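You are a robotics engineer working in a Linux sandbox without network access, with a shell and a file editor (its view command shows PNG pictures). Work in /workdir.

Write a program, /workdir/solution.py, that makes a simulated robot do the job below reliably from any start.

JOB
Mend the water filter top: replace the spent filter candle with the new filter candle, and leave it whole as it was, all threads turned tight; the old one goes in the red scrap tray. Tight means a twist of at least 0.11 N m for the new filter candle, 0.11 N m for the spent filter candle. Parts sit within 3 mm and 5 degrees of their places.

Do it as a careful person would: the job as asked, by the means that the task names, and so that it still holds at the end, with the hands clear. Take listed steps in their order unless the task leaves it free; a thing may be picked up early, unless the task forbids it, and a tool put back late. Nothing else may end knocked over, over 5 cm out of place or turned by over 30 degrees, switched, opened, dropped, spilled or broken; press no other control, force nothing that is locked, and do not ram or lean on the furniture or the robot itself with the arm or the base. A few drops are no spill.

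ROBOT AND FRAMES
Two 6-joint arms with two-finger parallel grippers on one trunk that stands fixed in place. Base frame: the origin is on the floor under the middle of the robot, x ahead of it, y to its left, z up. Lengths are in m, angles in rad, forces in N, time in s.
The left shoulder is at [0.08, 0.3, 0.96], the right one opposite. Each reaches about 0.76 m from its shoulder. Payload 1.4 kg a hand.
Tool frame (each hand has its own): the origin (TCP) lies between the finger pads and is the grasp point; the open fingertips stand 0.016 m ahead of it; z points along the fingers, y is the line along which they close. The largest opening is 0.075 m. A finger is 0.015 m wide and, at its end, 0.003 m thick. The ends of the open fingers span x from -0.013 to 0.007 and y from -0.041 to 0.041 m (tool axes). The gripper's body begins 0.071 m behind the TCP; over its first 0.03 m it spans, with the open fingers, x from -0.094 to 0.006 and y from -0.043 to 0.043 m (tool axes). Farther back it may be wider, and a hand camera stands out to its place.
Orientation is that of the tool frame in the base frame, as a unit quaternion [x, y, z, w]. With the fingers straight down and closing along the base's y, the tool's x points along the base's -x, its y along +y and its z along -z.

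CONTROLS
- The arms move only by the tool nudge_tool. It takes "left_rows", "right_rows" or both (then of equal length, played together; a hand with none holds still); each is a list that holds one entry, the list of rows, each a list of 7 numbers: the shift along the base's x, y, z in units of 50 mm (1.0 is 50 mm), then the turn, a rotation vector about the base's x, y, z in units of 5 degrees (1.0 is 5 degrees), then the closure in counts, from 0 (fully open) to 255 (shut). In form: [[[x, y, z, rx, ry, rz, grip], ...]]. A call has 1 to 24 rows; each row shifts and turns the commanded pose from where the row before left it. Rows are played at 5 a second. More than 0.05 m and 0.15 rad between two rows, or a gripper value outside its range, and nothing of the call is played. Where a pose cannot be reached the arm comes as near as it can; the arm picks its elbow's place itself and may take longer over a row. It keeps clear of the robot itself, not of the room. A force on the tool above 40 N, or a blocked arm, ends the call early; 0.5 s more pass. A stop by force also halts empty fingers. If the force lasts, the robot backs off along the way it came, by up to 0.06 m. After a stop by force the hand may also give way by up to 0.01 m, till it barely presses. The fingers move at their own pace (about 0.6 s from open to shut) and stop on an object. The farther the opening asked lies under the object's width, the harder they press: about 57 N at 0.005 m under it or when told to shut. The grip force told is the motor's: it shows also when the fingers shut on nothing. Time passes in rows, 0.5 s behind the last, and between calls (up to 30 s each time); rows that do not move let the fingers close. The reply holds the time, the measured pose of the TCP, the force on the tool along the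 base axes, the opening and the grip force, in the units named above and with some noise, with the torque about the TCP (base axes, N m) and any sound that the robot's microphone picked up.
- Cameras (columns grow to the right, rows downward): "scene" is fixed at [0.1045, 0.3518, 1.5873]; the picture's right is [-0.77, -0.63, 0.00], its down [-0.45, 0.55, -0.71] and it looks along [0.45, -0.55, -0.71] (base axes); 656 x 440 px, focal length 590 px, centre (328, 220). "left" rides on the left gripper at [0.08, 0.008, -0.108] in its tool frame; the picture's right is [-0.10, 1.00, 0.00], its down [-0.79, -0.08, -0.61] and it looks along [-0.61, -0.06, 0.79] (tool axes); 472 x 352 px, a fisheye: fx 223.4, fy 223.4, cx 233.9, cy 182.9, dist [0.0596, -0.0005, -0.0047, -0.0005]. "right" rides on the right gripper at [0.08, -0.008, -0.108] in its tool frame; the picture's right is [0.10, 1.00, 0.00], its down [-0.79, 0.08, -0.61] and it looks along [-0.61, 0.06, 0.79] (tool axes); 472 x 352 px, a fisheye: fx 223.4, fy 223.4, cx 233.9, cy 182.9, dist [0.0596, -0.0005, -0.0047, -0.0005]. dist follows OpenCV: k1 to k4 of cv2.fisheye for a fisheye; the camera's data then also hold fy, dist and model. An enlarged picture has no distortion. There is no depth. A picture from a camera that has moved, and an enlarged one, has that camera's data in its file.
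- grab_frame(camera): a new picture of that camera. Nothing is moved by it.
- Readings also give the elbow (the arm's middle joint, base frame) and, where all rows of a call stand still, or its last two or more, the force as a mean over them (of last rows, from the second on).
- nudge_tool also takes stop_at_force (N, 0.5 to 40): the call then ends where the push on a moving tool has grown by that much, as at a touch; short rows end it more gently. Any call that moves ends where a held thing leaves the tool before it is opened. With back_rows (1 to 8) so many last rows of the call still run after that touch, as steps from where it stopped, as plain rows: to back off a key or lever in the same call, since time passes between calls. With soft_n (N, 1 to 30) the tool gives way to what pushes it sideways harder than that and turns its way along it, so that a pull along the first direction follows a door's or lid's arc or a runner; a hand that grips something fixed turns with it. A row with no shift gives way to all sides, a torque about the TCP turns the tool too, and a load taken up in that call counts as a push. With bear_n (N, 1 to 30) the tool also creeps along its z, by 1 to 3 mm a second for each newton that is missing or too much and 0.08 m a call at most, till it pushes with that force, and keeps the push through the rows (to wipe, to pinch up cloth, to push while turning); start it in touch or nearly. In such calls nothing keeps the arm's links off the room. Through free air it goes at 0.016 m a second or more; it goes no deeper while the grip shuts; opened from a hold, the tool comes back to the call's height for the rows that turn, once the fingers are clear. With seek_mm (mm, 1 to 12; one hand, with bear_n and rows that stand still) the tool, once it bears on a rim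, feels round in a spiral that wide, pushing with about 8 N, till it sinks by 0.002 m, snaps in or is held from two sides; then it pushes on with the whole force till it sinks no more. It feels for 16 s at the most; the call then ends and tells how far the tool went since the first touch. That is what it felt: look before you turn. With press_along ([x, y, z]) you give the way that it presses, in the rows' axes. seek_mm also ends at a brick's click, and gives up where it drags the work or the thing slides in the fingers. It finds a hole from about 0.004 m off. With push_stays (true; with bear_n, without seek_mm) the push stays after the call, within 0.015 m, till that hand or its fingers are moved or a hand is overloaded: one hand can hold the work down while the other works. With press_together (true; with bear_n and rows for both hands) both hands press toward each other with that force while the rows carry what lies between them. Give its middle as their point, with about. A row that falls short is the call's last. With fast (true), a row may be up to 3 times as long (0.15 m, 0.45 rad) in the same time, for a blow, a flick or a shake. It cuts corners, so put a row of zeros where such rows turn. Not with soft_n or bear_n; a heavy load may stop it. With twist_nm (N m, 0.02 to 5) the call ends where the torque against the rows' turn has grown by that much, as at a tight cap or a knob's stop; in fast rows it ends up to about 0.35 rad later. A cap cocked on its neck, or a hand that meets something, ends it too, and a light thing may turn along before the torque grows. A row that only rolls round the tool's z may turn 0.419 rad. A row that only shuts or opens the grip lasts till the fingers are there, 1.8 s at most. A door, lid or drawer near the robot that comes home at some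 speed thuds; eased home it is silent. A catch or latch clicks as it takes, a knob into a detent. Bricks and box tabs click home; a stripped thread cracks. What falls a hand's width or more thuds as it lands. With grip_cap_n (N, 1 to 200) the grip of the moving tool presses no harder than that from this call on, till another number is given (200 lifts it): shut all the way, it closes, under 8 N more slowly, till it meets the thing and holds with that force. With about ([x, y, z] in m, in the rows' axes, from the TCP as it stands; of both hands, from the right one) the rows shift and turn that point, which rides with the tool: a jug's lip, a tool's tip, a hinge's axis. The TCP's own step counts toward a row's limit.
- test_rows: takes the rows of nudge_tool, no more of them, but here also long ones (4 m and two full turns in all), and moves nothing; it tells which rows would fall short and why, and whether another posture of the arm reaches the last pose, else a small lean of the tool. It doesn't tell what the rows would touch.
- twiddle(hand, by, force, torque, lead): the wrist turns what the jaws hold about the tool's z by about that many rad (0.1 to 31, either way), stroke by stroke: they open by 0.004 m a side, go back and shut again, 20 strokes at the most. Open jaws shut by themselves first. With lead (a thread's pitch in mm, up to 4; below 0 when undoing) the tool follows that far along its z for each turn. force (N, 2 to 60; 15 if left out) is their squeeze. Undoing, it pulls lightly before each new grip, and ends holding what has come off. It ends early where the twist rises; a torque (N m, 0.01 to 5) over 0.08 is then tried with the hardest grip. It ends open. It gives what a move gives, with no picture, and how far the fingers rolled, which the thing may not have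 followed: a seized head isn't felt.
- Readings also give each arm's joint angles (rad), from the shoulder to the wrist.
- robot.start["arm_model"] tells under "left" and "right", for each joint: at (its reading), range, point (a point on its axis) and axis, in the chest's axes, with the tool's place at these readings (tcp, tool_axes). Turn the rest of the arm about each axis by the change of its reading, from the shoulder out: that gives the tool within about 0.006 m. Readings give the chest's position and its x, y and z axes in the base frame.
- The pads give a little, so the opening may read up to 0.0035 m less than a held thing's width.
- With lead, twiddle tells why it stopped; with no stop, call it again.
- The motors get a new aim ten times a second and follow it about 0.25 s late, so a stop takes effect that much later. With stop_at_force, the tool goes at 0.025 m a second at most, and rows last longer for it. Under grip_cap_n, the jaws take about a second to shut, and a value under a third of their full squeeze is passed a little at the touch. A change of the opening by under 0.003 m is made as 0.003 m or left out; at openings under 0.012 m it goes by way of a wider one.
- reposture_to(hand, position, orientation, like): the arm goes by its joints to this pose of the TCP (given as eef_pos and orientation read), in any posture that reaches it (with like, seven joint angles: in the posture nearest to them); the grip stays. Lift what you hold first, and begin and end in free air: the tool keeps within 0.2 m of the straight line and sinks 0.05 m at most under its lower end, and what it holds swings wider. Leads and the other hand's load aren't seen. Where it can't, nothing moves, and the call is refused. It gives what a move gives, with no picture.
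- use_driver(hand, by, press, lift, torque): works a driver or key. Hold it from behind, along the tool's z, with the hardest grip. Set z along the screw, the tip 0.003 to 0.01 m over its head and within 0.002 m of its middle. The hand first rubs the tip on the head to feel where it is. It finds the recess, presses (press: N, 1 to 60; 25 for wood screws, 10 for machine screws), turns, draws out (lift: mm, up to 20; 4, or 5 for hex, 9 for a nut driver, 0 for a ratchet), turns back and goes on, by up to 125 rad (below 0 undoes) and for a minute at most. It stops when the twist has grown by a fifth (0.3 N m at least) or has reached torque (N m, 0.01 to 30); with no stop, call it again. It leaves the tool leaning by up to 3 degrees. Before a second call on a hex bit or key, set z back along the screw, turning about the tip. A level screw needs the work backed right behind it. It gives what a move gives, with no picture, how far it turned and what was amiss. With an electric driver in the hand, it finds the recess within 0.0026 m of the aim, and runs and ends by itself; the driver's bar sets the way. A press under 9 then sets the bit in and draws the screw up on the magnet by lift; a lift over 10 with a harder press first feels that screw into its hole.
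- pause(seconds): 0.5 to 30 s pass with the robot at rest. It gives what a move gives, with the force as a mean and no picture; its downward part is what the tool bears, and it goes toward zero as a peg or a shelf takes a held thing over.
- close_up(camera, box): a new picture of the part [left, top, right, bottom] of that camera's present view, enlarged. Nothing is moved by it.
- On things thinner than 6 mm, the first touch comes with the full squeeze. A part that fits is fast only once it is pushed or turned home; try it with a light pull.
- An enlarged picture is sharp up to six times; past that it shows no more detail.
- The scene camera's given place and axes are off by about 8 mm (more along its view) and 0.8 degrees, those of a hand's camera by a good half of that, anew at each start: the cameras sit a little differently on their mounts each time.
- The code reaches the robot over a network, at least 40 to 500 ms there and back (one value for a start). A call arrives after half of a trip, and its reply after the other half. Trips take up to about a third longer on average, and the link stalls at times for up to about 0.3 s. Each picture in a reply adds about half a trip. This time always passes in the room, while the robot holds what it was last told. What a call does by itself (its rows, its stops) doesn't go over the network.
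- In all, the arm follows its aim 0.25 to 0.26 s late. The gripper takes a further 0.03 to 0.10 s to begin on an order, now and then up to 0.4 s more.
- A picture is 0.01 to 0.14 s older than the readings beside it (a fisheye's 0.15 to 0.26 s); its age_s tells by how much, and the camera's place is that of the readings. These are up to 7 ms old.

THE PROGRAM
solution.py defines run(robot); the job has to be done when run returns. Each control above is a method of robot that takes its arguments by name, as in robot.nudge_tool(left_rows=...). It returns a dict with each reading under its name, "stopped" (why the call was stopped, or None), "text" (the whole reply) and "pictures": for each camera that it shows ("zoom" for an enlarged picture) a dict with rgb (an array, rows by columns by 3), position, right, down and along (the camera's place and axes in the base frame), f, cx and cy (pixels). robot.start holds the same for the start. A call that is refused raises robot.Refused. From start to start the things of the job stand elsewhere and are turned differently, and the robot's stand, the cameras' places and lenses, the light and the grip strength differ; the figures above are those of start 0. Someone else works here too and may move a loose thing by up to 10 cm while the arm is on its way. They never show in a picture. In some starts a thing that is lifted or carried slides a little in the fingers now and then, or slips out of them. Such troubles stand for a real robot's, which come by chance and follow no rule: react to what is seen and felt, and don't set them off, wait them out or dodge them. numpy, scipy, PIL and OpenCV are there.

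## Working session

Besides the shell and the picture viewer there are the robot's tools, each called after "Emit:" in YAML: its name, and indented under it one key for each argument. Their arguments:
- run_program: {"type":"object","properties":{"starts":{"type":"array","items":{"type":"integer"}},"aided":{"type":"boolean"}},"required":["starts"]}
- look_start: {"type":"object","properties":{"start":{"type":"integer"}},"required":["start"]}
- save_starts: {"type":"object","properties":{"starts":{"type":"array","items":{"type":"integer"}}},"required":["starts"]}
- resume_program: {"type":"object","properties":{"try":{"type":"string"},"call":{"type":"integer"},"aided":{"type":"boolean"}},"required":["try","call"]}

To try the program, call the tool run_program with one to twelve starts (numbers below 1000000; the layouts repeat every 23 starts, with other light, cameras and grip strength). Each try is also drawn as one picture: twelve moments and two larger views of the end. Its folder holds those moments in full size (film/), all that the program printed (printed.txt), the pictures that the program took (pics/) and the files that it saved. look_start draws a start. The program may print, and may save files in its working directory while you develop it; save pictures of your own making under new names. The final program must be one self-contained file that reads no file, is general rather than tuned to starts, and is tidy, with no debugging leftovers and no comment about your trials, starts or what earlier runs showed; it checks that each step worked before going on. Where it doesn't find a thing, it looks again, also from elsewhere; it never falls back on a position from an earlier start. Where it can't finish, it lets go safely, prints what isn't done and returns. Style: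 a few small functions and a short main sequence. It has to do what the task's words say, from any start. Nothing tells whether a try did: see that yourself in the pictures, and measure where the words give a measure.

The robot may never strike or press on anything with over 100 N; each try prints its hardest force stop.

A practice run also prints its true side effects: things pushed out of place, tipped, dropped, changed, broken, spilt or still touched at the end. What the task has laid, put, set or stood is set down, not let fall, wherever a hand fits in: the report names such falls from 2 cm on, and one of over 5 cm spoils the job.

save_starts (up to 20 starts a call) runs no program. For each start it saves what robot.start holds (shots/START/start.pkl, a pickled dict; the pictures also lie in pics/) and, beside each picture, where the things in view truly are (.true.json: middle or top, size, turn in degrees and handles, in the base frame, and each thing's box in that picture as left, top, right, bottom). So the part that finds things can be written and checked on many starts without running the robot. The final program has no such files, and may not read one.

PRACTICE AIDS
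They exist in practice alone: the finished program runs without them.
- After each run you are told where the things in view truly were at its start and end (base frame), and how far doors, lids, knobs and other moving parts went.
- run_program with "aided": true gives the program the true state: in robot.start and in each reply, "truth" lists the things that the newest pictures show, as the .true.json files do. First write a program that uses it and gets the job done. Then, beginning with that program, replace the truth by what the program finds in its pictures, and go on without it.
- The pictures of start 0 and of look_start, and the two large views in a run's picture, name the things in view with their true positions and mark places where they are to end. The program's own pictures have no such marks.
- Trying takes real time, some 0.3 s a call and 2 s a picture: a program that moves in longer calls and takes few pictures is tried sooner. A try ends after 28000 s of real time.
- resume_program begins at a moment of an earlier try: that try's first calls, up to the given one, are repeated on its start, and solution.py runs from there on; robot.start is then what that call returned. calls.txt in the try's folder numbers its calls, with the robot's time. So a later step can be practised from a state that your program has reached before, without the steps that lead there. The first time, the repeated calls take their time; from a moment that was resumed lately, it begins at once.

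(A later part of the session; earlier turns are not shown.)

```bash
cd /workdir && wc -l src/*.py && cat src/a_geom.py src/b_arm.py
```

```text
   70 src/a_geom.py
  195 src/b_arm.py
  177 src/c_vision.py
  186 src/d_parts.py
  462 src/e_job.py
 1090 total
import cv2
import numpy as np
from scipy.linalg import block_diag
from scipy.ndimage import map_coordinates
from scipy.optimize import least_squares
from scipy.spatial.transform import Rotation

DEG = np.pi / 180
UP = np.array([0.0, 0.0, 1.0])


class Trouble(Exception):
    """A step did not work."""


# ---------------------------------------------------------------- poses (4 x 4)

def pose(at=(0, 0, 0), turn=(0, 0, 0)):
    T = np.eye(4)
    T[:3, :3] = cv2.Rodrigues(np.array(turn, float))[0]
    T[:3, 3] = at
    return T


def turn_of(T):
    return Rotation.from_matrix(T[:3, :3]).as_rotvec()


def inv(T):
    return np.linalg.inv(T)


def apply(T, points):
    return np.asarray(points) @ T[:3, :3].T + T[:3, 3]


def norm(v):
    return np.linalg.norm(v, axis=-1)


def unit(v):
    return v / (norm(v)[..., None] + 1e-12)


def step(A, B):
    """Shift and turn, in the outer axes, that lead from pose A to pose B."""
    return np.r_[B[:3, 3] - A[:3, 3], turn_of(B @ inv(A))]


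def stepped(T, by):
    """T shifted and turned about its own origin, in the outer axes."""
    out = pose(turn=np.r_[by, 0, 0, 0][3:6]) @ T
    out[:3, 3] = T[:3, 3] + by[:3]
    return out


def raised(T, height):
    return stepped(T, height * UP)


def footprint(T):
    """The level pose on the board below T."""
    return pose(T[:3, 3] * [1, 1, 0], turn_of(T) * UP)


def pointing(at, heading, lean=0.0):
    """Fingers down with the camera behind them, then leant forward along the heading."""
    return pose(at, heading * UP) @ pose(turn=(0, np.pi - lean, 0))


# ---------------------------------------------------------------- arms

JOINTS = [0, 1, 3, 4, 5, 6]
FRICTION = np.array([0.27, 0.85, 0.8, 0.5, 0.55, 0.4]) * DEG  # how far each joint trails its aim
STIFFNESS = np.array([80, 80, 80, 10, 10, 10])  # N m a radian
MARGIN = 0.025  # aims keep this far from the joints' limits, and targets twice as far
OPEN = 0.075
IN_FRONT = np.array([0.5, 0, 0.747])  # where the search for the work board begins
WAITING = np.array([0.3, 0.3, 1.02])  # where the left hand waits, and the right one opposite


def parts_of(way, pace):
    """Fractions that cut a way into rows of at most `pace` times the longest row."""
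    count = int(max(norm(way[:3]) / 0.05, norm(way[3:]) / 0.15) / pace) + 1
    return np.arange(1, count + 1) / count


class Arm:
    """One arm, moved in the frame of the work board (origin in the middle of its top)."""

    def __init__(self, robot, side, readings):
        self.robot, self.side, self.readings = robot, side, readings
        self.mirror = np.array([1, 1 if side == "left" else -1, 1])
        model = robot.start["arm_model"][side]
        chest = np.array(robot.start["chest position"])
        self.rest = np.array(model["at"])[JOINTS]
        self.low, self.high = np.array(model["range"])[JOINTS].T + [[2 * MARGIN], [-2 * MARGIN]]
        self.low[2] = 0.42  # the elbow is straight at about 0.15
        self.pivots = np.array(model["point"])[JOINTS] + chest
        self.axes = unit(np.array(model["axis"])[JOINTS])
        tool = Rotation.from_matrix(np.transpose(model["tool_axes"])).as_rotvec()
        self.tool = pose(model["tcp"] + chest, tool)
        self.errors = np.r_[np.zeros(6), -IN_FRONT]  # six joint offsets, then the shift from base to board
        self.doubt = np.diag(np.r_[np.array([4, 0.7, 0.7, 4, 3, 4]) * DEG, 0.2, 0.2, 0.02] ** 2)
        self.mount = self.told_mount(robot.start["pictures"][side])
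        self.mount[:3, 3] = self.mirror * (0.08, 0.008, -0.108)
        self.command = self.read_pose()
        self.target, self.way = self.joints(), np.zeros(6)  # where each joint should be, and which way it last ran
        self.sag, self.friction = np.zeros(6), FRICTION
        self.grip = 0.0
        self.load, self.hold = None, None  # the part in the hand, and the tool's pose in that part's frame

    def read(self, name):
        return np.array(self.readings[f"{self.side}_{name}"])

    def read_pose(self):
        return pose(self.read("eef_pos"), Rotation.from_quat(self.read("orientation")).as_rotvec())

    def told_mount(self, picture):
        axes = np.transpose([picture["right"], picture["down"], picture["along"]])
        return inv(self.read_pose()) @ pose(picture["position"], Rotation.from_matrix(axes).as_rotvec())

    def joints(self):
        return self.read("joint angles")[JOINTS]

    def gap(self):
        return float(self.read("finger_gap"))

    def chain(self, q):
        """Tool pose and Jacobian at the joint angles q."""
        T, axes, pivots = np.eye(4), [], []
        for axis, pivot, angle in zip(self.axes, self.pivots, q - self.rest):
            axes.append(T[:3, :3] @ axis)
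            pivots.append(apply(T, pivot))
            joint = pose(turn=axis * angle)
            joint[:3, 3] = pivot - apply(joint, pivot)
            T = T @ joint
        T = T @ self.tool
        return T, np.c_[np.cross(axes, T[:3, 3] - pivots), axes].T

    def placed(self, q, errors=None):
        """Where the tool truly is at the joint readings q."""
        errors = self.errors if errors is None else errors
        return pose(errors[6:]) @ self.chain(q + errors[:6])[0]

    def where(self, errors=None):
        q = self.joints()
        return self.placed(q, errors) @ inv(self.chain(q)[0]) @ self.read_pose()

    def solve(self, goal, q):
        """Joint readings that bring the tool nearest to the goal, and the room left to their limits."""
        goal = pose(-self.errors[6:]) @ goal
        weights = np.repeat([10.0, 1.0], 3)
        low, high = self.low, self.high
        for _ in range(30):
            T, jacobian = self.chain(q + self.errors[:6])
            miss, jacobian = weights * step(T, goal), weights[:, None] * jacobian
            if norm(miss) < 2e-4:
                return q, min((q - low).min(), (high - q).min())
            for _ in range(2):
                change = np.linalg.solve(jacobian.T @ jacobian + 1e-3 * np.eye(6), jacobian.T @ miss)
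                jacobian = jacobian * ~((q <= low) & (change < 0) | (q >= high) & (change > 0))
            q = np.clip(q + change * min(1, 0.4 / (abs(change).max() + 1e-9)), low, high)
        return q, -norm(miss)

    def room(self, *goals):
        """The least room to the joint limits over these poses; below zero if one is out of reach."""
        return min(self.solve(goal, self.rest)[1] for goal in goals)

    def swing(self, goal):
        """Poses on the way to a goal by the joints, for large turns."""
        return [self.placed(q) for q in np.linspace(self.target, self.solve(goal, self.rest)[0], 6)[1:]]

    def home(self, outward=0.0):
        return pointing(self.mirror * (WAITING + [0, outward, 0]) + self.errors[6:], 0)

    def carried(self):
        """The pose of the part in the hand."""
        return self.where() @ inv(self.hold)

    def shoulder(self):
        return self.pivots[0][:2] + self.errors[6:8]

    def heading(self, point):
        """Direction from the shoulder to a point."""
        x, y = point[:2] - self.shoulder()
        return np.arctan2(y, x)

    def aims(self, goals, pace, press):
        """Commanded poses, one a row, along straight lines through the goals, pressing down with that force."""
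        here, turned_at, aims = self.placed(self.target), self.joints(), [self.command]
        for goal in goals:
            way = step(here, goal)
            for part in parts_of(way, 0.8 * pace):
                last, ran = self.target, self.way
                self.target = self.solve(stepped(here, way * part), last)[0]
                runs = abs(self.target - turned_at) > 0.0012
                self.way = np.where(runs, np.sign(self.target - turned_at), ran)
                turned_at = np.where(runs, self.target, turned_at)
                lead = self.sag + self.way * self.friction - press * self.chain(self.target)[1][2] / STIFFNESS
                turns_back = any(self.way != ran)  # then the lag is taken up before the tool sets off
                for q in (last, self.target) if turns_back else (self.target,):
                    row = step(aims[-1], self.chain(np.clip(q + lead, self.low - MARGIN, self.high + MARGIN))[0])
                    aims += [stepped(aims[-1], row * share) for share in parts_of(row, 0.98)]
            here = goal
        return aims[1:] + aims[-1:]

    def rows(self, aims):
        rows = []
        for before, aim in zip([self.command] + aims, aims):
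            way = step(before, aim)
            rows.append([*map(float, way / np.repeat([0.05, 5 * DEG], 3)), self.grip])
        return rows

    def call(self, control, **arguments):
        try:
            reply = getattr(self.robot, control)(**arguments)
        except self.robot.Refused as refusal:
            raise Trouble(f"a call was refused ({refusal})")
        self.readings.update(reply)
        return reply

    def play(self, aims, **options):
        for first in range(0, len(aims), 24):
            batch = aims[first:first + 24]
            reply = self.call("nudge_tool", **{f"{self.side}_rows": [self.rows(batch)]}, **options)
            if reply["stopped"] or "out of reach" in reply["text"]:
                self.command, self.target = self.read_pose(), self.joints()
                if not reply["stopped"]:  # a stop resets the robot's own aim, falling short doesn't
                    self.call("reposture_to", hand=self.side, position=self.read("eef_pos").tolist(),
                              orientation=self.read("orientation").tolist(), like=self.read("joint angles").tolist())
                raise Trouble(reply["stopped"] or "a pose is out of reach")
            self.command = batch[-1]

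    def push(self, *goals, pace=1.2, press=0):
        """Go through the goals; the soft joints give way to whatever the hand meets."""
        self.play(self.aims(goals, pace, press))

    def move(self, *goals, pace=1.2, within=1.0, tries=7):
        """Go through free air, learn what the joints trail by and correct till the readings are that close."""
        for _ in range(tries):
            self.push(*goals, pace=pace)
            short = self.target - self.joints()
            self.sag = np.clip(self.sag + 0.5 * short, -3 * DEG, 3 * DEG)
            self.friction = np.clip(self.friction + 0.2 * short * self.way, FRICTION / 2, FRICTION * 2.5)
            goals = goals[-1:]
            if norm(step(self.where(), goals[0]) * [1, 1, 0.4, 0.03, 0.03, 0.03]) < within:
                break

    def relax(self):
        """Stop pressing on anything: aim at where the joints are."""
        self.target, self.way = self.joints(), np.zeros(6)
        self.push(self.placed(self.target))

    def jaws(self, opening):
        self.grip = float(np.clip(255 * (1 - opening / OPEN), 0, 255))
        self.play([self.command], grip_cap_n=30)

    def look(self, hide=True):
        self.call("pause", seconds=0.5)  # a picture is older than the readings beside it
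        picture = self.robot.grab_frame(camera=self.side)["pictures"][self.side]
        view = View(picture, self.where() @ self.mount)
        return hide_hand(view, self) if hide else view
```

```bash
cd /workdir && cat src/c_vision.py src/d_parts.py
```

```text
# ---------------------------------------------------------------- pictures

class View:
    """A hand camera's picture with the camera's pose."""

    def __init__(self, picture, camera):
        self.camera = camera
        self.rgb = np.asarray(picture["rgb"])
        self.focus, self.centre = picture["f"], np.array([picture["cx"], picture["cy"]])
        self.lens = np.poly1d([c for k in picture["dist"][::-1] for c in (k, 0)] + [1, 0])
        self.smooth = cv2.GaussianBlur(self.rgb.astype(np.float32), (0, 0), 0.6)
        self.usable = np.ones(self.rgb.shape[:2], np.uint8)
        v, u = np.indices(self.usable.shape)
        self.usable[np.hypot(u - self.centre[0], v - self.centre[1]) > 1.1 * self.focus] = 0
        self.usable[[0, 1, -2, -1]] = self.usable[:, [0, 1, -2, -1]] = 0

    def pixels(self, points):
        """Project points given in the camera's frame."""
        off_axis = norm(points[..., :2])[..., None] + 1e-12
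        angle = np.minimum(np.arctan2(off_axis, points[..., 2:]), 1.6)
        return self.centre + self.focus * self.lens(angle) * points[..., :2] / off_axis

    def rays(self, pixels):
        """Directions, in the board's frame, that pixels look along."""
        flat = (np.asarray(pixels, float) - self.centre) / self.focus
        angles = np.linspace(0, 1.6, 400)
        angle = np.interp(norm(flat), self.lens(angles), angles)[..., None]
        return np.concatenate([np.sin(angle) * unit(flat), np.cos(angle)], -1) @ self.camera[:3, :3].T

    def on_level(self, pixels, height):
        rays = self.rays(pixels)
        return self.camera[:3, 3] + rays * ((height - self.camera[2, 3]) / np.minimum(rays[..., 2:], -0.05))

    def sample(self, pixels):
        flat = pixels.reshape(-1, pixels.shape[-2], 2).astype(np.float32)
        return cv2.remap(self.smooth, flat, None, cv2.INTER_LINEAR, None, cv2.BORDER_REPLICATE).reshape(*pixels.shape[:-1], 3)

    def sees(self, pixels):
        return map_coordinates(self.usable, [pixels[..., 1], pixels[..., 0]], order=0) > 0

    def cover(self, corners):
        """Leave out the pixels within a polygon."""
        corners = [corners.round().astype(np.int32)]
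        cv2.fillPoly(self.usable, corners, 0)
        cv2.polylines(self.usable, corners, True, 0, 6)

    def across(self, points, along):
        """Pixels of edge points (camera's frame) and the picture's directions across the edge."""
        pixels = self.pixels(points)
        along = unit(self.pixels(points + 1e-4 * along) - pixels)
        return pixels, along[..., ::-1] * [1, -1]

    def edges(self, pixels, across, contrast, reach):
        """The strongest step of the expected kind within `reach` pixels of each point."""
        offsets = np.arange(-reach - 1.5, reach + 1.6, 0.5)
        colours = self.sample(pixels[:, None] + offsets[:, None] * across[:, None])
        strength = strength_of(colours[:, 4:], colours[:, :-4], contrast[:, None])
        offsets, index = offsets[2:-2], np.arange(len(pixels))
        best = np.argmax((strength * (1 - 0.4 * (offsets / reach) ** 2))[:, 1:-1], 1) + 1
        left, peak, right = (strength[index, best + k] for k in (-1, 0, 1))
        shift = offsets[best] + np.clip(0.25 * (left - right) / np.minimum(left - 2 * peak + right, -1e-6), -0.7, 0.7)
        found = pixels + shift[:, None] * across
        return found, (peak > 0.025) & (abs(shift) <= reach) & self.sees(found)


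def tint(rgb):
    """Brightness, blue against yellow and green against red; light and shade change only the first."""
    logs = np.log(rgb + 12)
    return logs @ np.array([[0.15, -0.5, -1], [0.15, -0.5, 1], [0.15, 1, 0]], np.float32)


def strength_of(left, right, contrast):
    """The size of a step of colour, weighted by how well it agrees with the expected contrast."""
    agreement = (unit(tint(left) - tint(right)) * contrast).sum(-1) + 0.3 * ~contrast.any(-1)
    return norm(left - right) / np.sqrt(60 * (left + right + 60).sum(-1)) * np.clip(0.35 + agreement, 0, 1)


def polyline(corners, contrast, count):
    """Edge samples, each a row of place, direction and the contrast of its left to its right."""
    parts = (np.arange(count)[:, None] + 0.5) / count
    return np.vstack([np.c_[a + parts * (b - a), np.tile(np.r_[unit(b - a), contrast], (count, 1))]
                      for a, b in zip(corners, corners[1:])])


def fit(view, outline, place, doubt, reaches, start=0.0):
    """Pull an outline onto the picture's edges.

    place(x) is the thing's pose in the camera's frame, where x has the mean zero and the
    covariance `doubt`; outline(eye) gives its edge samples as seen from a point of its frame.
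    Returns x, its covariance and the share of the outline that lies on edges.
    """
    x, prior, share = start + np.zeros(len(doubt)), np.linalg.cholesky(inv(doubt)).T, 0.0
    for reach in reaches:
        T = place(x)
        samples = outline(inv(T)[:3, 3])
        pixels, across = view.across(apply(T, samples[:, :3]), samples[:, 3:6] @ T[:3, :3].T)
        found, good = view.edges(pixels, across, samples[:, 6:], reach)
        if good.sum() < 8:
            return x, doubt, 0.0
        slack = max(0.5, reach / 5)

        def misses(x):
            return ((view.pixels(apply(place(x), samples[good, :3])) - found[good]) * across[good]).sum(1)

        def cost(x):
            miss = misses(x) / slack
            return np.r_[np.sign(miss) * np.sqrt(np.log1p(miss ** 2)), prior @ x]

        result = least_squares(cost, x, x_scale=np.sqrt(np.diag(doubt)), max_nfev=12)
        x = result.x
        share = (abs(misses(x)) < 1).sum() / max(view.sees(pixels).sum(), 30)
    return x, inv(result.jac.T @ result.jac), share


# ---------------------------------------------------------------- calibration

FINGER_Z = np.array([16.3, 12.3, 6.3, 0.3, -9.7, -19.7, -29.7]) / 1000
FINGER_BACK_X = np.array([-4.7, -8.3, -13.8, -18.6, -24.8, -31.6, -37.9]) / 1000
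FINGER_THICK = np.array([2.6, 3.4, 4.4, 5.5, 7.2, 11.2, 15.4]) / 1000
FINGER_FRONT_X = 0.0063


def finger_corners(gap):
    """Both fingers' outlines in the tool's frame, as the hand's camera sees them."""
    inner = np.c_[FINGER_BACK_X, np.full(7, gap / 2), FINGER_Z]
    outer = np.c_[np.full(7, FINGER_FRONT_X), gap / 2 + FINGER_THICK, FINGER_Z]
    finger = np.vstack([inner[::-1], [FINGER_FRONT_X, gap / 2, FINGER_Z[0]], outer])
    return finger, finger[::-1] * [1, -1, 1]


def hide_hand(view, arm):
    """Leave out the pixels that the hand itself covers."""
    for finger, side in zip(finger_corners(arm.gap()), (1, -1)):
        root = [[FINGER_FRONT_X, side * (arm.gap() / 2 + 0.036), -0.071], [-0.065, side * arm.gap() / 2, -0.071]]
        view.cover(view.pixels(apply(inv(arm.mount), np.vstack([finger, root[::side]]))))
    body = np.linspace([-0.06, -0.08, -0.06], [-0.06, 0.08, -0.06], 9)
    view.cover(np.vstack([view.pixels(apply(inv(arm.mount), body)), [[420, 270], [420, 360], [50, 360], [50, 270]]]))
    return view


def calibrate_mount(arm, view):
    """Find the camera's place on the hand from where it shows the fingers."""
    samples = np.vstack([polyline(finger, (1, 0, 0), 3) for finger in finger_corners(arm.gap())])
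    x, _, share = fit(view, lambda eye: samples, lambda x: inv(pose(x) @ arm.mount),
                      np.eye(3) * 0.005 ** 2, (16, 10, 6, 3, 2))
    if share > 0.7:
        arm.mount = pose(x) @ arm.mount
    return share > 0.7


def find_board(arm, view):
    """Rough calibration: try many places of the board against the blue top around it."""
    rng = np.random.default_rng(0)
    samples = BOARD.outline(UP)[::2]
    outward = np.cross(samples[:, 3:6], UP)
    mean, spread = np.zeros(6), np.r_[np.minimum(np.sqrt(np.diag(arm.doubt)[6:]), [0.1, 0.15, 0.004]), 0.05, 0.05, 0.06]
    for width in (0.04, 0.03, 0.025, 0.02, 0.015, 0.012):
        tries = mean + spread * rng.standard_normal((2500, 6))
        turns = Rotation.from_rotvec(tries[:, 3:]).as_matrix() @ view.camera[:3, :3]
        inside, outside = (view.pixels((samples[:, :3] + k * width * outward - tries[:, None, :3] - view.camera[:3, 3]) @ turns)
                           for k in (-1, 1))
        change = np.clip(tint(view.sample(outside)) - tint(view.sample(inside)), -0.5, 0.5)[..., 1]
        best = tries[np.argsort(-(change * view.sees(inside) * view.sees(outside)).sum(1))[:40]]
        mean, spread = best.mean(0), best.std(0) * 1.2
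    goal = stepped(view.camera, mean) @ inv(arm.mount)
    arm.errors[3:6] += np.linalg.solve(arm.chain(arm.joints())[1][3:, 3:], mean[3:])
    arm.errors[6:] += step(arm.where(), goal)[:3]


def calibrate_joints(arm, view):
    """Improve the joint offsets and the board's place from the board's edges."""
    play = np.diag(np.repeat([0.002, 0.35 * DEG], 3) ** 2)
    x, doubt, share = fit(view, BOARD.outline, lambda x: inv(stepped(arm.where(arm.errors + x[:9]), x[9:]) @ arm.mount),
                          block_diag(arm.doubt, play), (14, 8, 4, 2, 2))
    if share > 0.5:
        arm.errors, arm.doubt = arm.errors + x[:9], doubt[:9, :9]
    return share > 0.5


# ---------------------------------------------------------------- the things

BLACK, CREAM, PLAIN = (-1, 0, 0), (0.9, 0, 0.4), (0, 0, 0)  # contrasts, as tint() gives them; plain takes any
GREEN, BLUE, RED, WOOD = (-0.3, 0, 0.9), (0, 1, 0), (-0.3, 0, -0.95), (0, -1, 0)
PAD = pose((0.002, 0, -0.008))  # the tool's pose from the middle of the pads


def cross2(u, v):
    return u[..., 0] * v[..., 1] - u[..., 1] * v[..., 0]


def grip_at(height, lean):
    """The tool's pose in a part's frame, with the pads at that height (mm) and the fingers leant (degrees)."""
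    return pointing(height / 1000 * UP, 0, lean * DEG) @ PAD


class Box:
    """A rectangular thing with its origin below the middle of its top, which lies at `height`."""

    def __init__(self, name, size, height, colour):
        self.name, self.size, self.height, self.colour = name, np.array(size), height, colour
        self.radius, self.least = norm(self.size[:2]) / 2, 0.6

    def outline(self, eye):
        corners = np.array([[1, 1, 0], [-1, 1, 0], [-1, -1, 0], [1, -1, 0], [1, 1, 0]]) * self.size / 2
        sides = []
        for a, b in zip(corners, corners[1:]):
            level = (self.height - self.size[2] * ((eye - (a + b) / 2) @ (a + b) > 0)) * UP
            sides.append(polyline([a + level, b + level], self.colour, 40))
        return np.vstack(sides)


class Part:
    """A round part. Its profile runs from the middle of its foot, the origin, to the middle of its
    top: radius and height in mm, and the colour of the face that begins there. `seat` is its height
    in the chamber, `entry` the height over that at which it is lined up, `play` how far it can shift
    there, `width` its width at the grip, `least` the share of its outline that has to show."""

    def __init__(self, name, profile, grip=None, width=0, seat=0, entry=0, play=0, least=0.7):
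        self.name, self.grip, self.least = name, grip, least
        self.width, self.seat, self.entry, self.play = np.array([width, seat, entry, play]) / 1000
        self.corners = np.array([corner[:2] for corner in profile]) / 1000
        self.colours = np.array([corner[2] for corner in profile[:-1]], float)
        self.radius, self.height = self.corners.max(0)

    def hides(self, points, eye):
        """Which of the points lie behind the part."""
        ray = points[:, None] + np.geomspace(0.002, 0.2, 14)[:, None] * unit(eye - points)[:, None]
        ray = np.dstack([norm(ray[..., :2]), ray[..., 2]])[:, :, None]
        a, b, c, d = ray[:, :-1], ray[:, 1:], self.corners[:-1], self.corners[1:]
        return ((cross2(b - a, c - a) * cross2(b - a, d - a) < 0)
                & (cross2(d - c, a - c) * cross2(d - c, b - c) < 0)).any((1, 2))

    def outline(self, eye):
        """Samples of the edges that show from the eye: rims, creases and flanks."""
        away, toward = norm(eye[:2]) + 1e-9, np.arctan2(eye[1], eye[0])
        slopes = unit(np.diff(self.corners, axis=0))
        level = cross2([0, eye[2]] - self.corners[:-1], slopes)
        samples = []
        for k, (corner, slope, colour) in enumerate(zip(self.corners, slopes, self.colours)):
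            if slope[1] * away > abs(level[k]):
                spread = np.arccos(-level[k] / (slope[1] * away))
                ends = self.corners[k:k + 2]
                for side in (1, -1):
                    flank = [circle(*end, toward + side * spread) for end in ends[::side]]
                    samples.append(polyline(flank, colour, int(norm(ends[1] - ends[0]) / 0.003) + 1))
            if k:
                angles = np.linspace(-np.pi, np.pi, int(20 + 700 * corner[0]), endpoint=False)
                before, after = (slopes[j, 1] * away * np.cos(angles) + level[j] > 0 for j in (k - 1, k))
                contrast = np.outer(after, colour) - np.outer(before, self.colours[k - 1])
                rim = (before != after) & (cross2(slopes[k - 1], slope) > 0)
                crease = before & after & (contrast.any(1) | (slopes[k - 1] @ slope < 0.3))
                ring = np.c_[circle(*corner, toward + angles), circle(1, 0, toward + angles + np.pi / 2), unit(contrast)]
                samples.append(ring[rim | crease])
        samples = np.vstack(samples)
        return samples[~self.hides(samples[:, :3], eye)]


def circle(radius, height, angle):
    return np.stack(np.broadcast_arrays(radius * np.cos(angle), radius * np.sin(angle), height), -1)


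def candle_of(name, width):
    return Part(name, [(0, 0, BLACK), (5.8, 0, BLACK), (5.8, 9.3, BLACK), (28.5, 9.3, BLACK), (28.5, 16.7, BLACK),
                       (26.4, 16.7, PLAIN), (26.4, 56.5, PLAIN), (23.2, 64, PLAIN), (12, 67.9, PLAIN), (0, 69.1)],
                grip_at(53, 20), width, seat=13.5, entry=15, least=0.55)


BOARD = Box("work board", (0.34, 0.88, 0.012), 0, WOOD)
TRAY = Box("scrap tray", (0.15, 0.1, 0.025), 0.03, RED)
CHAMBER = Part("chamber", [(0, 0, PLAIN), (84.6, 0, PLAIN), (84.6, 121.7, PLAIN), (83.6, 121.7, PLAIN), (83.6, 11, PLAIN),
                           (29, 11, BLACK), (29, 22.6, BLACK), (9.4, 22.6, (-1.5, 0, 0)), (0, 15)], least=0.45)
LID = Part("lid", [(0, 0, PLAIN), (92, 0, PLAIN), (92, 8.6, PLAIN), (45, 28, PLAIN), (10.8, 31, BLACK),
                   (12.6, 36.6, BLACK), (12.6, 47.2, BLACK), (10, 49.8, BLACK), (0, 49.8)],
           grip_at(43.5, 30), width=25.3, seat=117, entry=14, play=4)
DISH = Part("strainer dish", [(0, 0, CREAM), (75, 0, CREAM), (80, 17.5, CREAM), (88.9, 17.5, CREAM), (88.9, 18.6, CREAM),
                              (77.7, 18.6, CREAM), (74.2, 1, CREAM), (25, 1, CREAM), (25, 18.5, CREAM), (23.3, 18.6, GREEN),
                              (23.3, 30, GREEN), (20.8, 34.8, GREEN), (16.5, 34.8, (-0.3, 0, 0)), (0, 34.8)],
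            grip_at(17, 30), width=52.8, seat=105, entry=10, play=4, least=0.62)
CAGE = Part("candle cage", [(0, 0, BLUE), (33.6, 0, BLUE), (33.6, 78.1, BLUE), (10.7, 78.1, BLUE), (10.7, 94, BLUE), (0, 94)],
            grip_at(90, 30), width=20.8, seat=10, entry=28)
SPENT, FRESH = candle_of("spent candle", 52), candle_of("new candle", 50.7)


# ---------------------------------------------------------------- finding them

SAFE = 0.2  # a hand at this height clears everything on the board
RUN_UP = np.array([1.5, 0, 0, 0, 1.5, 1.5]) * DEG  # takes up the play of the unloaded joints the same way at each look


def refine(view, thing, guess, doubt=None, reaches=(12, 8, 5, 3, 2)):
    """A thing's pose near a guess that is good to `doubt` (mm, degrees), and the share of its outline seen."""
    if doubt is None:
        plumb = abs(guess[2, :3])
        doubt = np.r_[5 - 2 * plumb, (1 + 9 * (plumb > 0.9)) * [1, 1, 0.01 if isinstance(thing, Part) else 1]]
    seen = inv(view.camera) @ guess
    x, _, share = fit(view, thing.outline, lambda x: seen @ pose(x[:3], x[3:]),
                      np.diag((doubt * np.repeat([0.001, DEG], 3)) ** 2), reaches)
    return guess @ pose(x[:3], x[3:]), share


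def square(half, pitch):
    """Level shifts on a grid."""
    line = np.arange(-half, half + 1) * pitch
    return np.array([(x, y, 0) for x in line for y in line])


def search(view, thing, guesses):
    """Slide each guess over a small level square and refine those that meet the picture's edges best."""
    shifts, ranked = square(4, 0.005), []
    for guess in guesses:
        seen = inv(view.camera) @ guess
        samples = thing.outline(inv(seen)[:3, 3])
        samples = samples[::len(samples) // 60 + 1]
        points = apply(seen, samples[:, :3]) + (shifts @ view.camera[:3, :3])[:, None]
        pixels, across = view.across(points, samples[:, 3:6] @ seen[:3, :3].T)
        strength = strength_of(view.sample(pixels + 2.5 * across), view.sample(pixels - 2.5 * across), samples[:, 6:])
        scores = (np.minimum(strength, 0.3) * view.sees(pixels)).mean(1)
        ranked.append((scores.max(), stepped(guess, shifts[scores.argmax()])))
    best = [guess for _, guess in sorted(ranked, key=lambda entry: -entry[0])[:5]]
    found = [refine(view, thing, guess, reaches=(8, 5, 3, 2)) for guess in best]
    return max(found + [refine(view, thing, guesses[0], reaches=(5, 3, 2))], key=lambda entry: entry[1])


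def hide_load(view, arm):
    """Leave out the pixels that the part in the hand covers."""
    if arm.load:
        points = np.vstack([circle(*corner, np.arange(36) * 10 * DEG) for corner in arm.load.corners])
        pixels = view.pixels(apply(inv(arm.hold @ arm.mount), points))
        view.cover(cv2.convexHull(pixels.astype(np.float32)))
    return view


def viewpoint(arm, point, turn=0.0):
    """A tool pose from which the camera sees a point well, past what the hand holds."""
    facing, level = arm.heading(point) + turn, clear_height(arm)
    for lean in np.arange(10, 60, 4) * DEG:
        if arm.load:
            foot = (-0.35 * lean, -0.1, level - arm.hold[2, 3] - point[2])
            goal = pose(point, facing * UP) @ pose(foot) @ arm.hold
        else:
            goal = pointing(point, facing, lean) @ pose((-0.01, 0, -max(0.13, (level - point[2]) / np.cos(lean))))
        if arm.room(goal) > 0.05:
            break
    return goal


def look_from(arm, goal):
    travel(arm, arm.placed(arm.solve(goal, arm.rest)[0] - RUN_UP))
    arm.move(goal)
    return hide_load(arm.look(), arm)


def find(arm, thing, guesses, confirm=True):
    """Look for a thing at its likely poses, then farther round them and from other places."""
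    for aside in (0, 0, 0), (0, -0.12, 0), (0, 0.12, 0), (-0.12, 0, 0):
        aim = apply(guesses[0], thing.height * UP) + aside
        view = look_from(arm, viewpoint(arm, aim))
        for half in 0, 3:
            at, share = search(view, thing, [stepped(guess, shift) for guess in guesses for shift in square(half, 0.045)])
            if share > thing.least:
                far = norm(apply(at, thing.height * UP) - aim) > 0.05
                return find(arm, thing, [at], False) if far and confirm else at
    raise Trouble(f"the {thing.name} is not to be found")
```

```bash
cd /workdir && cat src/e_job.py
```

```text
# ---------------------------------------------------------------- handling

LYING, TIPPED = 94.5 * DEG, 22 * DEG  # a loose candle rests on its side, or on its stub and the edge of its foot
MIDDLE = FRESH.height / 2 * UP
ASIDE = np.array([(0, 0, 0), (2, 0, 0), (-2, 0, 0), (0, 2, 0), (0, -2, 0)]) / 1000  # where a part that stands high is tried


def upright(arm, point, turn=0.0):
    """The pose of a standing part that faces away from the arm's shoulder."""
    return pose(point, (arm.heading(point) + turn) * UP)


def resting(point, heading, tilt=LYING):
    """The pose of a candle that rests with its middle over a point and its dome toward the heading."""
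    height = ((FRESH.corners - MIDDLE[1:]) @ [np.sin(tilt), -np.cos(tilt)]).max()
    return pose(point + height * UP, heading * UP) @ pose(turn=(0, tilt, 0)) @ pose(-MIDDLE)


def all_round(point, *tilts):
    return [resting(point, turn, tilt) for turn in np.arange(0, 360, 20) * DEG for tilt in tilts]


def over(thing, at, places):
    """Whether a pose lies over a thing."""
    return norm(step(places[thing], at)[:2]) < 0.75 * thing.radius


def clear_height(arm):
    """The tool's height at which the hand and its load pass over the chamber."""
    return max(0.155, arm.load.seat + 0.065) + arm.load.grip[2, 3] if arm.load else SAFE


def travel(arm, goal, **options):
    """Go up, gently at first, then across and down."""
    start = arm.placed(arm.target)
    level = clear_height(arm) if norm(step(start, goal)[:2]) > 0.08 else max(start[2, 3], goal[2, 3])
    rise, fall = level - start[2, 3], level - goal[2, 3]
    up = [raised(start, rise * share) for share in (0.1, 0.3, 1)] if rise > 0.01 else []
    across = [raised(goal, fall)] if fall > 0.01 else []
    arm.move(*up, *across, goal, **options)


def opening_for(part):
    return max(part.width + 0.013, 0.05)


def close_on(arm, part, at, grip):
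    """Grip a part; the fingers bring it into the plane between them."""
    arm.move(at @ grip, pace=0.5, within=0.0013)
    arm.jaws(0)
    if abs(arm.gap() - part.width) > 0.003:
        raise Trouble(f"the fingers missed the {part.name}")
    arm.load, arm.hold = part, stepped(grip, step(grip, inv(at) @ arm.where()) * [1, 0, 1, 0, 1, 0])


def pick(arm, part, at, grip, away=0.04 * UP):
    """Stop short of a part, look where it is, and grip it."""
    arm.jaws(opening_for(part))
    for _ in range(3):
        travel(arm, stepped(at @ grip, away), within=0.003)
        seen, share = search(arm.look(), part, [at])
        if share < 0.6 * part.least:
            raise Trouble(f"the {part.name} is not where it was")
        shift = step(at, seen)[:3]
        at = seen if abs(at[2, 2]) < 0.5 else stepped(at, shift)
        if norm(shift) < 0.008:
            break
    close_on(arm, part, at, grip)
    return at


def take(arm, part, places):
    """Find a standing part and grip it, unless it is in the hand."""
    if not arm.load:
        places[part] = find(arm, part, [upright(arm, places[part][:3, 3])])
        places[part] = pick(arm, part, upright(arm, places[part][:3, 3]), part.grip)


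def check_hold(arm):
    """Measure how the part sits in the fingers; returns the rest of the picture."""
    part, view = arm.load, arm.look()
    if abs(arm.gap() - part.width) > 0.004:
        raise Trouble(f"the {part.name} has left the fingers")
    swing = 0.7 if part in (SPENT, FRESH) else 3  # a candle's outline hardly shows its lean
    at, share = refine(view, part, arm.carried(), (3, 1, 4, 0.7, swing, 0.1))
    if share > 0.6 * part.least:
        arm.hold = inv(at) @ arm.where()
    return hide_load(view, arm)


def hover(arm, goal, height):
    travel(arm, raised(goal, height) @ arm.hold, within=0.003)
    return check_hold(arm)


def insert(arm, goal):
    """Line the held part up and lower it till it is just over its goal; tells whether it got there."""
    tool = raised(goal, 0.0015) @ arm.hold
    arm.move(raised(tool, arm.load.entry), pace=0.5, within=0.0015)
    arm.push(tool, pace=0.25)
    miss = step(tool, arm.where())
    if miss[2] < 0.008 and norm(miss[:2]) > 0.001:
        arm.move(raised(tool, max(miss[2], 0)), within=0.0012, tries=3)
    return miss[2] < 0.008


def let_go(arm, away=0.045 * UP):
    opening = opening_for(arm.load) if arm.load else min(arm.gap() + 0.013, OPEN)
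    here, arm.load = arm.where(), None
    arm.jaws(opening)
    arm.move(stepped(here, away), pace=0.6)


def set_down(arm, goal, places):
    """Lower the held part till it rests, let go and see that it stays."""
    part, tool = arm.load, goal @ arm.hold
    arm.move(raised(tool, 0.015), pace=0.5, within=0.004)
    arm.push(raised(tool, -0.001), pace=0.25, press=1)
    arm.relax()
    places[part] = arm.carried()
    let_go(arm)
    places[part], share = refine(arm.look(), part, places[part], (5, 5, 4, 3, 3, 0.1))
    if share < 0.6 * part.least:
        raise Trouble(f"the {part.name} has not stayed where it was put")


def free_spot(arm, part, places, wish):
    """The level spot nearest to the wish that has room round it and is easy to reach."""
    spots = square(50, 0.01) + [0, round(wish[1], 2), 0]
    beside = abs(spots[:, 1]) > BOARD.size[1] / 2 + part.radius + 0.012
    spots[beside, 2] = -BOARD.size[2]
    free = (beside | (abs(spots[:, 1]) < BOARD.size[1] / 2 - 0.025)) & (abs(spots[:, 0] + 0.025) < 0.12)
    free &= norm(spots[:, :2] - arm.shoulder()) > 0.27
    for thing, at in places.items():
        if thing is not part:
            free &= norm(spots[:, :2] - at[:2, 3]) > thing.radius + part.radius + 0.015
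    for spot in sorted(spots[free], key=lambda spot: norm(spot - wish)):
        if arm.room(upright(arm, spot) @ part.grip) > 0.12:
            return spot
    raise Trouble(f"there is no room for the {part.name}")


def set_aside(arm, places):
    """Stand the held part beside the chamber."""
    goal = upright(arm, free_spot(arm, arm.load, places, places[CHAMBER][:3, 3] + PARKING.get(arm.load, (0, 0.3, 0))))
    hover(arm, goal, 0.025)
    set_down(arm, goal, places)


def line_up(arm, thing, places):
    """Hold a candle over a thing and look at both; returns the point of the board under the thing's middle."""
    view = hover(arm, upright(arm, places[thing][:3, 3]), 0.1)
    at, share = search(view, thing, [places[thing]])
    if share < thing.least:
        raise Trouble(f"the {thing.name} is not where it was")
    return footprint(at)[:3, 3]


# ---------------------------------------------------------------- turning the candle

STROKES = 6  # half turns that the thread takes
TIGHT = 0.15  # N m, with a margin over what is asked


def headings(start, end):
    return np.linspace(start, end, int(abs(end - start) / 8) + 2)[1:] * DEG


def twist(arm, axis, start, end, press):
    """Turn the held candle, pressing down so that the chamber stays; returns the torque that bends the wrist."""
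    arm.push(*[upright(arm, axis, turn) @ arm.hold for turn in headings(start, end)], press=press)
    return abs(arm.target - arm.joints())[5] * STIFFNESS[5]


def regrip(arm, axis, start, end):
    """Open, swing back round the standing candle and grip it again."""
    part, arm.load = arm.load, None
    arm.relax()
    arm.jaws(opening_for(part))
    arm.move(*[upright(arm, axis, turn) @ part.grip for turn in headings(start, end)])
    close_on(arm, part, upright(arm, axis, end * DEG), part.grip)


def comes_off(arm, axis):
    """Pull lightly at the candle, and lift it if it feels free; set it back unless the chamber is seen to stay."""
    arm.relax()
    here, sag, chamber = arm.where(), arm.sag, pose(axis * [1, 1, 0])
    arm.push(raised(here, 0.014), pace=0.4)
    arm.call("pause", seconds=0.5)
    if arm.read("contact_force")[2] > -4.5:
        arm.move(raised(here, 0.04), pace=0.4, within=0.003)
        view = hide_load(arm.look(), arm)
        stays, follows = (search(view, CHAMBER, [raised(chamber, rise)]) for rise in (0, 0.04))
        if max(stays, follows, key=lambda found: found[1])[0][2, 3] < 0.02:
            return True
    arm.sag = sag
    arm.push(here, pace=0.4)
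    return False


# ---------------------------------------------------------------- the steps

PARKING = {LID: (-0.14, -0.34, 0), DISH: (-0.11, -0.15, 0), CAGE: (-0.14, 0, 0)}  # wished for, from the chamber
SIDE_GRIPS = [grip_at(36, lean) for lean in (115, 107)]
TRAY_FLOOR = 0.004 * UP
END_FOR_END = pose(0.072 * UP, (np.pi, 0, 0))
MEETING = pose((0.42, 0, 0.93), (40 * DEG, 0, 0)) @ pose(turn=-75 * DEG * UP)  # the candle's pose, base frame


def calibrate(arm, places, other):
    """Learn the camera's place on the hand, the joints' offsets and the board's place."""
    travel(other, other.home(outward=0.12))
    travel(arm, arm.home())
    if places:
        arm.errors[6:], arm.doubt[6:, 6:] = other.errors[6:], np.eye(3) * 0.02 ** 2
    calibrate_mount(arm, arm.look(hide=False))
    find_board(arm, arm.look())
    seen = 0
    for x, y, turn in (-0.12, 0.15, 0), (-0.06, 0.33, 60), (-0.06, 0.33, -60):
        goal = viewpoint(arm, arm.mirror * (x, y, 0), arm.mirror[1] * turn * DEG) @ pose(-0.04 * UP)
        seen += calibrate_joints(arm, look_from(arm, goal))
    if seen < 2:
        raise Trouble("the work board is not to be made out")


def survey(arm, places):
    """Find the tray, and the filter top by its lid."""
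    places[TRAY] = footprint(find(arm, TRAY, [pose((0, 0.05, 0), turn * UP) for turn in np.arange(0, 180, 12) * DEG]))
    places[CHAMBER] = footprint(find(arm, LID, [pose((0, -BOARD.size[1] / 4, LID.seat))]))


def take_out(arm, places, seats, part):
    """Grip a part; the first time, note how its seat lies to the chamber, as seen from afar and from close by."""
    if part in seats:
        return take(arm, part, places)
    seen = find(arm, part, [upright(arm, places[CHAMBER][:3, 3] + part.seat * UP)])
    if part is LID or norm(step(places[CHAMBER], seen)[:2]) > 0.006:
        places[CHAMBER] = footprint(seen)
    places[part] = pick(arm, part, upright(arm, seen[:3, 3]), part.grip)
    if norm(step(seen, places[part])[:2]) > 0.012:
        raise Trouble(f"the {part.name} has been moved")
    middle = footprint(seen) if part.play else places[CHAMBER]
    seats[part] = [step(middle, at)[:3] for at in (seen, places[part])]


def lift_out(arm, places, seats, part):
    """Lift a part off its seat and stand it beside the chamber."""
    take_out(arm, places, seats, part)
    set_aside(arm, places)


def unscrew(arm, places, seats):
    take_out(arm, places, seats, SPENT)
    seats[FRESH] = seats[SPENT]
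    axis, start, press = footprint(places[SPENT])[:3, 3] + SPENT.seat * UP, 0, 12
    for stroke in range(2 * STROKES):
        press = 12 if twist(arm, axis, start, 90, press) > TIGHT else 2
        if stroke >= STROKES and comes_off(arm, axis):
            return arm.move(upright(arm, axis + 0.06 * UP) @ arm.hold)
        axis, start = axis + min(0.001, SPENT.seat + 0.006 - axis[2]) * UP, -90
        regrip(arm, axis, 90, -90)
    raise Trouble("the spent candle does not come off")


def scrap(arm, places):
    """Stand the spent candle in the tray."""
    if not arm.load and not over(CHAMBER, places[SPENT], places):
        return scrap_fallen(arm, places)
    take(arm, SPENT, places)
    places[TRAY] = footprint(find(arm, TRAY, [places[TRAY]]))
    point = line_up(arm, TRAY, places) + TRAY_FLOOR
    goal = resting(point, arm.heading(point) + 90 * DEG, TIPPED) @ pose(turn=-90 * DEG * UP)
    arm.move(raised(goal, 0.05) @ arm.hold)
    set_down(arm, goal, places)


def scrap_fallen(arm, places):
    """Look where the spent candle has got to, and lay it in the tray unless it is there."""
    places[SPENT] = find(arm, SPENT, all_round(footprint(places[SPENT])[:3, 3], LYING, TIPPED))
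    places[TRAY] = footprint(find(arm, TRAY, [places[TRAY]]))
    if not over(TRAY, places[SPENT] @ pose(MIDDLE), places):
        _, at, grip = max((best_grip(arm, places[SPENT], flip) for flip in (np.eye(4), END_FOR_END)), key=lambda option: option[0])
        at = pick(arm, SPENT, at, grip, 0.05 * UP)
        goal = stepped(at, step(footprint(at @ pose(MIDDLE)), places[TRAY])[:3] + TRAY_FLOOR)
        hover(arm, goal, 0.05)
        set_down(arm, goal, places)


def best_grip(arm, at, flip=np.eye(4)):
    """The side grip on a lying candle that leaves the joints most room: that room, the candle's pose, the grip."""
    options = [(at @ pose(turn=spin * DEG * UP), flip @ grip, abs(spin)) for spin in (0, 15, -15) for grip in SIDE_GRIPS]
    return max(((min(arm.room(at @ grip, raised(at @ grip, 0.045)), 0.25) - spin / 200, at, grip) for at, grip, spin in options),
               key=lambda option: option[0])


def fetch(arm, places):
    """Pick up the new candle with the camera at its stub's end; turn it round first where that is out of reach."""
    for _ in range(3):
        point = apply(places[FRESH], MIDDLE) * [1, 1, 0] if FRESH in places else np.array([0, 0.28, 0])
        places[FRESH] = find(arm, FRESH, all_round(point, LYING))
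        room, at, grip = best_grip(arm, places[FRESH])
        if room > 0.01:
            pick(arm, FRESH, at, grip, 0.05 * UP)
            return arm.move(raised(arm.where(), 0.06), pace=0.6)
        pick(arm, FRESH, *best_grip(arm, places[FRESH], END_FOR_END)[1:], 0.05 * UP)
        spot = free_spot(arm, FRESH, places, np.array([-0.01, 0.3, 0]))
        goals = [resting(spot, arm.heading(spot) + turn * DEG) for turn in (80, -80, 95, -95)]
        goal = max(goals, key=lambda goal: min(arm.room(goal @ arm.hold), best_grip(arm, goal)[0]))
        arm.move(raised(arm.where(), 0.05), pace=0.6)
        arm.move(*arm.swing(raised(goal, 0.05) @ arm.hold))
        set_down(arm, goal, places)
    raise Trouble("the new candle lies out of reach")


def hand_over(taker, places, giver):
    """The right hand takes the new candle by its dome, with its fingers across those of the left."""
    if not giver.load:
        fetch(giver, places)
    giver.move(*giver.swing(pose(giver.errors[6:]) @ MEETING @ giver.hold), within=0.004)
    check_hold(giver)
    at = giver.carried() @ pose(turn=90 * DEG * UP)
    taker.move(*taker.swing(stepped(at @ FRESH.grip, 0.08 * at[:3, 2])))
    pick(taker, FRESH, at, FRESH.grip, 0.035 * at[:3, 2])
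    let_go(giver, -0.07 * giver.where()[:3, 2])
    giver.move(*giver.swing(giver.home()))
    taker.move(*taker.swing(viewpoint(taker, places[CHAMBER][:3, 3] + CHAMBER.height * UP)))


def start_thread(arm, places, other):
    """Set the new candle's stub into the hole and give a quarter turn, till a pull shows that the thread has taken."""
    if FRESH in places and over(CHAMBER, places[FRESH], places):
        take(arm, FRESH, places)
    elif not arm.load:
        hand_over(arm, places, other)
    places[CHAMBER] = footprint(find(arm, CHAMBER, [places[CHAMBER]]))
    for aside in ASIDE:
        seat = line_up(arm, CHAMBER, places) + FRESH.seat * UP
        axis = seat + aside + 0.006 * UP
        if insert(arm, upright(arm, axis)):
            twist(arm, axis, 0, -90, press=5)
            if not comes_off(arm, seat):
                places[FRESH] = upright(arm, axis)
                return let_go(arm, 0.03 * UP)
    raise Trouble("the thread of the new candle does not take")


def tighten(arm, places):
    """Screw the candle down, the last of it in small steps, till the torque has grown and stays so."""
    take(arm, FRESH, places)
    axis, start, torques = footprint(places[FRESH])[:3, 3] + (FRESH.seat + 0.005) * UP, 0, []
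    for stroke in range(2 * STROKES):
        size = start + 90 if stroke < STROKES - 1 else 9
        for end in range(start - size, -91, -size):
            torques.append(twist(arm, axis, end + size, end, press=5))
            tight = min(np.median(torques), 0.08) + TIGHT
            if torques[-1] > tight and twist(arm, axis, end, end - 3, press=10) > tight:
                arm.relax()
                return let_go(arm, 0.03 * UP)
        axis, start = axis - min(0.001, axis[2] - FRESH.seat) * UP, 90
        regrip(arm, axis, -90, 90)
    raise Trouble("the new candle does not get tight")


def follow_chamber(arm, places, seats, top):
    """Look where the chamber stands now, by the part that is uppermost in it."""
    places[top] = find(arm, top, [upright(arm, places[CHAMBER][:3, 3] + seats[top][0])])
    chamber = footprint(stepped(places[top], -seats[top][0]))
    if norm(step(places[CHAMBER], chamber)[:2]) > top.play:
        places[CHAMBER] = chamber


def seat_part(arm, places, goal):
    if not any(insert(arm, stepped(goal, aside)) for aside in ASIDE):
        raise Trouble(f"the {arm.load.name} does not go down")
    places[arm.load] = arm.carried()
    let_go(arm)


def put_back(arm, places, seats, part, below):
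    """Bring a part back over the one below it, and shift it till it sits in the middle."""
    if arm.load or over(CHAMBER, places[part], places):
        lift_out(arm, places, seats, part)
    follow_chamber(arm, places, seats, below)
    take(arm, part, places)
    seat, goal = (upright(arm, places[CHAMBER][:3, 3] + offset) for offset in seats[part])
    hover(arm, goal, max(0.04, 0.1 - part.seat))
    for leeway in np.linspace(0.0016, 0.0026, 6) if part.play else (0.004, 0.005):
        if not arm.load:
            pick(arm, part, upright(arm, places[part][:3, 3]), part.grip)
        seat_part(arm, places, goal)
        places[part] = find(arm, part, [seat])
        miss = step(places[part], seat)
        if norm(miss[:2]) < leeway and abs(miss[2]) < 0.005 and norm(places[part][:2, 2]) < 4.5 * DEG:
            return
        goal[:2, 3] += 0.7 * np.clip(miss[:2], -0.005, 0.005)
    raise Trouble(f"the {part.name} does not sit right")


def back_off(arm, places):
    """After a failed step: lift a part that is under way, and let go of anything else."""
    part = arm.load
    under_way = part and norm(step(places[part], arm.carried())[:3]) > 0.012
    if under_way and abs(arm.gap() - part.width) < 0.004:
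        return arm.move(raised(arm.where(), 0.03), pace=0.5)
    if under_way:
        at = footprint(arm.carried())
        places[part] = raised(places[CHAMBER], part.seat) if over(CHAMBER, at, places) else at
    if part or arm.grip == 255:
        let_go(arm)


def attempt(task, arms, places):
    for tries_left in 2, 1, 0:
        try:
            return task()
        except Trouble as trouble:
            print(trouble)
            for arm in arms:
                back_off(arm, places)
            if not tries_left:
                raise


def withdraw(arm, places):
    """Set down what the hand still holds, and take the hand away."""
    try:
        if arm.load:
            set_aside(arm, places)
        travel(arm, arm.home())
    except Trouble as trouble:
        print(f"The {arm.side} hand is not clear: {trouble}")


def run(robot):
    readings, places, seats = dict(robot.start), {}, {}
    left, right = arms = Arm(robot, "left", readings), Arm(robot, "right", readings)
    steps = [
        ("set up the right arm", calibrate, right, left),
        ("find the filter top", survey, right),
        ("take off the lid", lift_out, right, seats, LID),
        ("take out the dish", lift_out, right, seats, DISH),
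        ("take out the cage", lift_out, right, seats, CAGE),
        ("unscrew the spent candle", unscrew, right, seats),
        ("put it in the scrap tray", scrap, right),
        ("set up the left arm", calibrate, left, right),
        ("fit the new candle", start_thread, right, left),
        ("screw it tight", tighten, right),
        ("put back the cage", put_back, right, seats, CAGE, FRESH),
        ("put back the dish", put_back, right, seats, DISH, CAGE),
        ("put back the lid", put_back, right, seats, LID, DISH),
    ]
    try:
        while steps:
            _, task, arm, *more = steps[0]
            attempt(lambda: task(arm, places, *more), arms, places)
            del steps[0]
    except Trouble as trouble:
        print(f"Stopped: {trouble}. Not done:", "; ".join(name for name, *_ in steps))
    for arm in arms:
        withdraw(arm, places)
```

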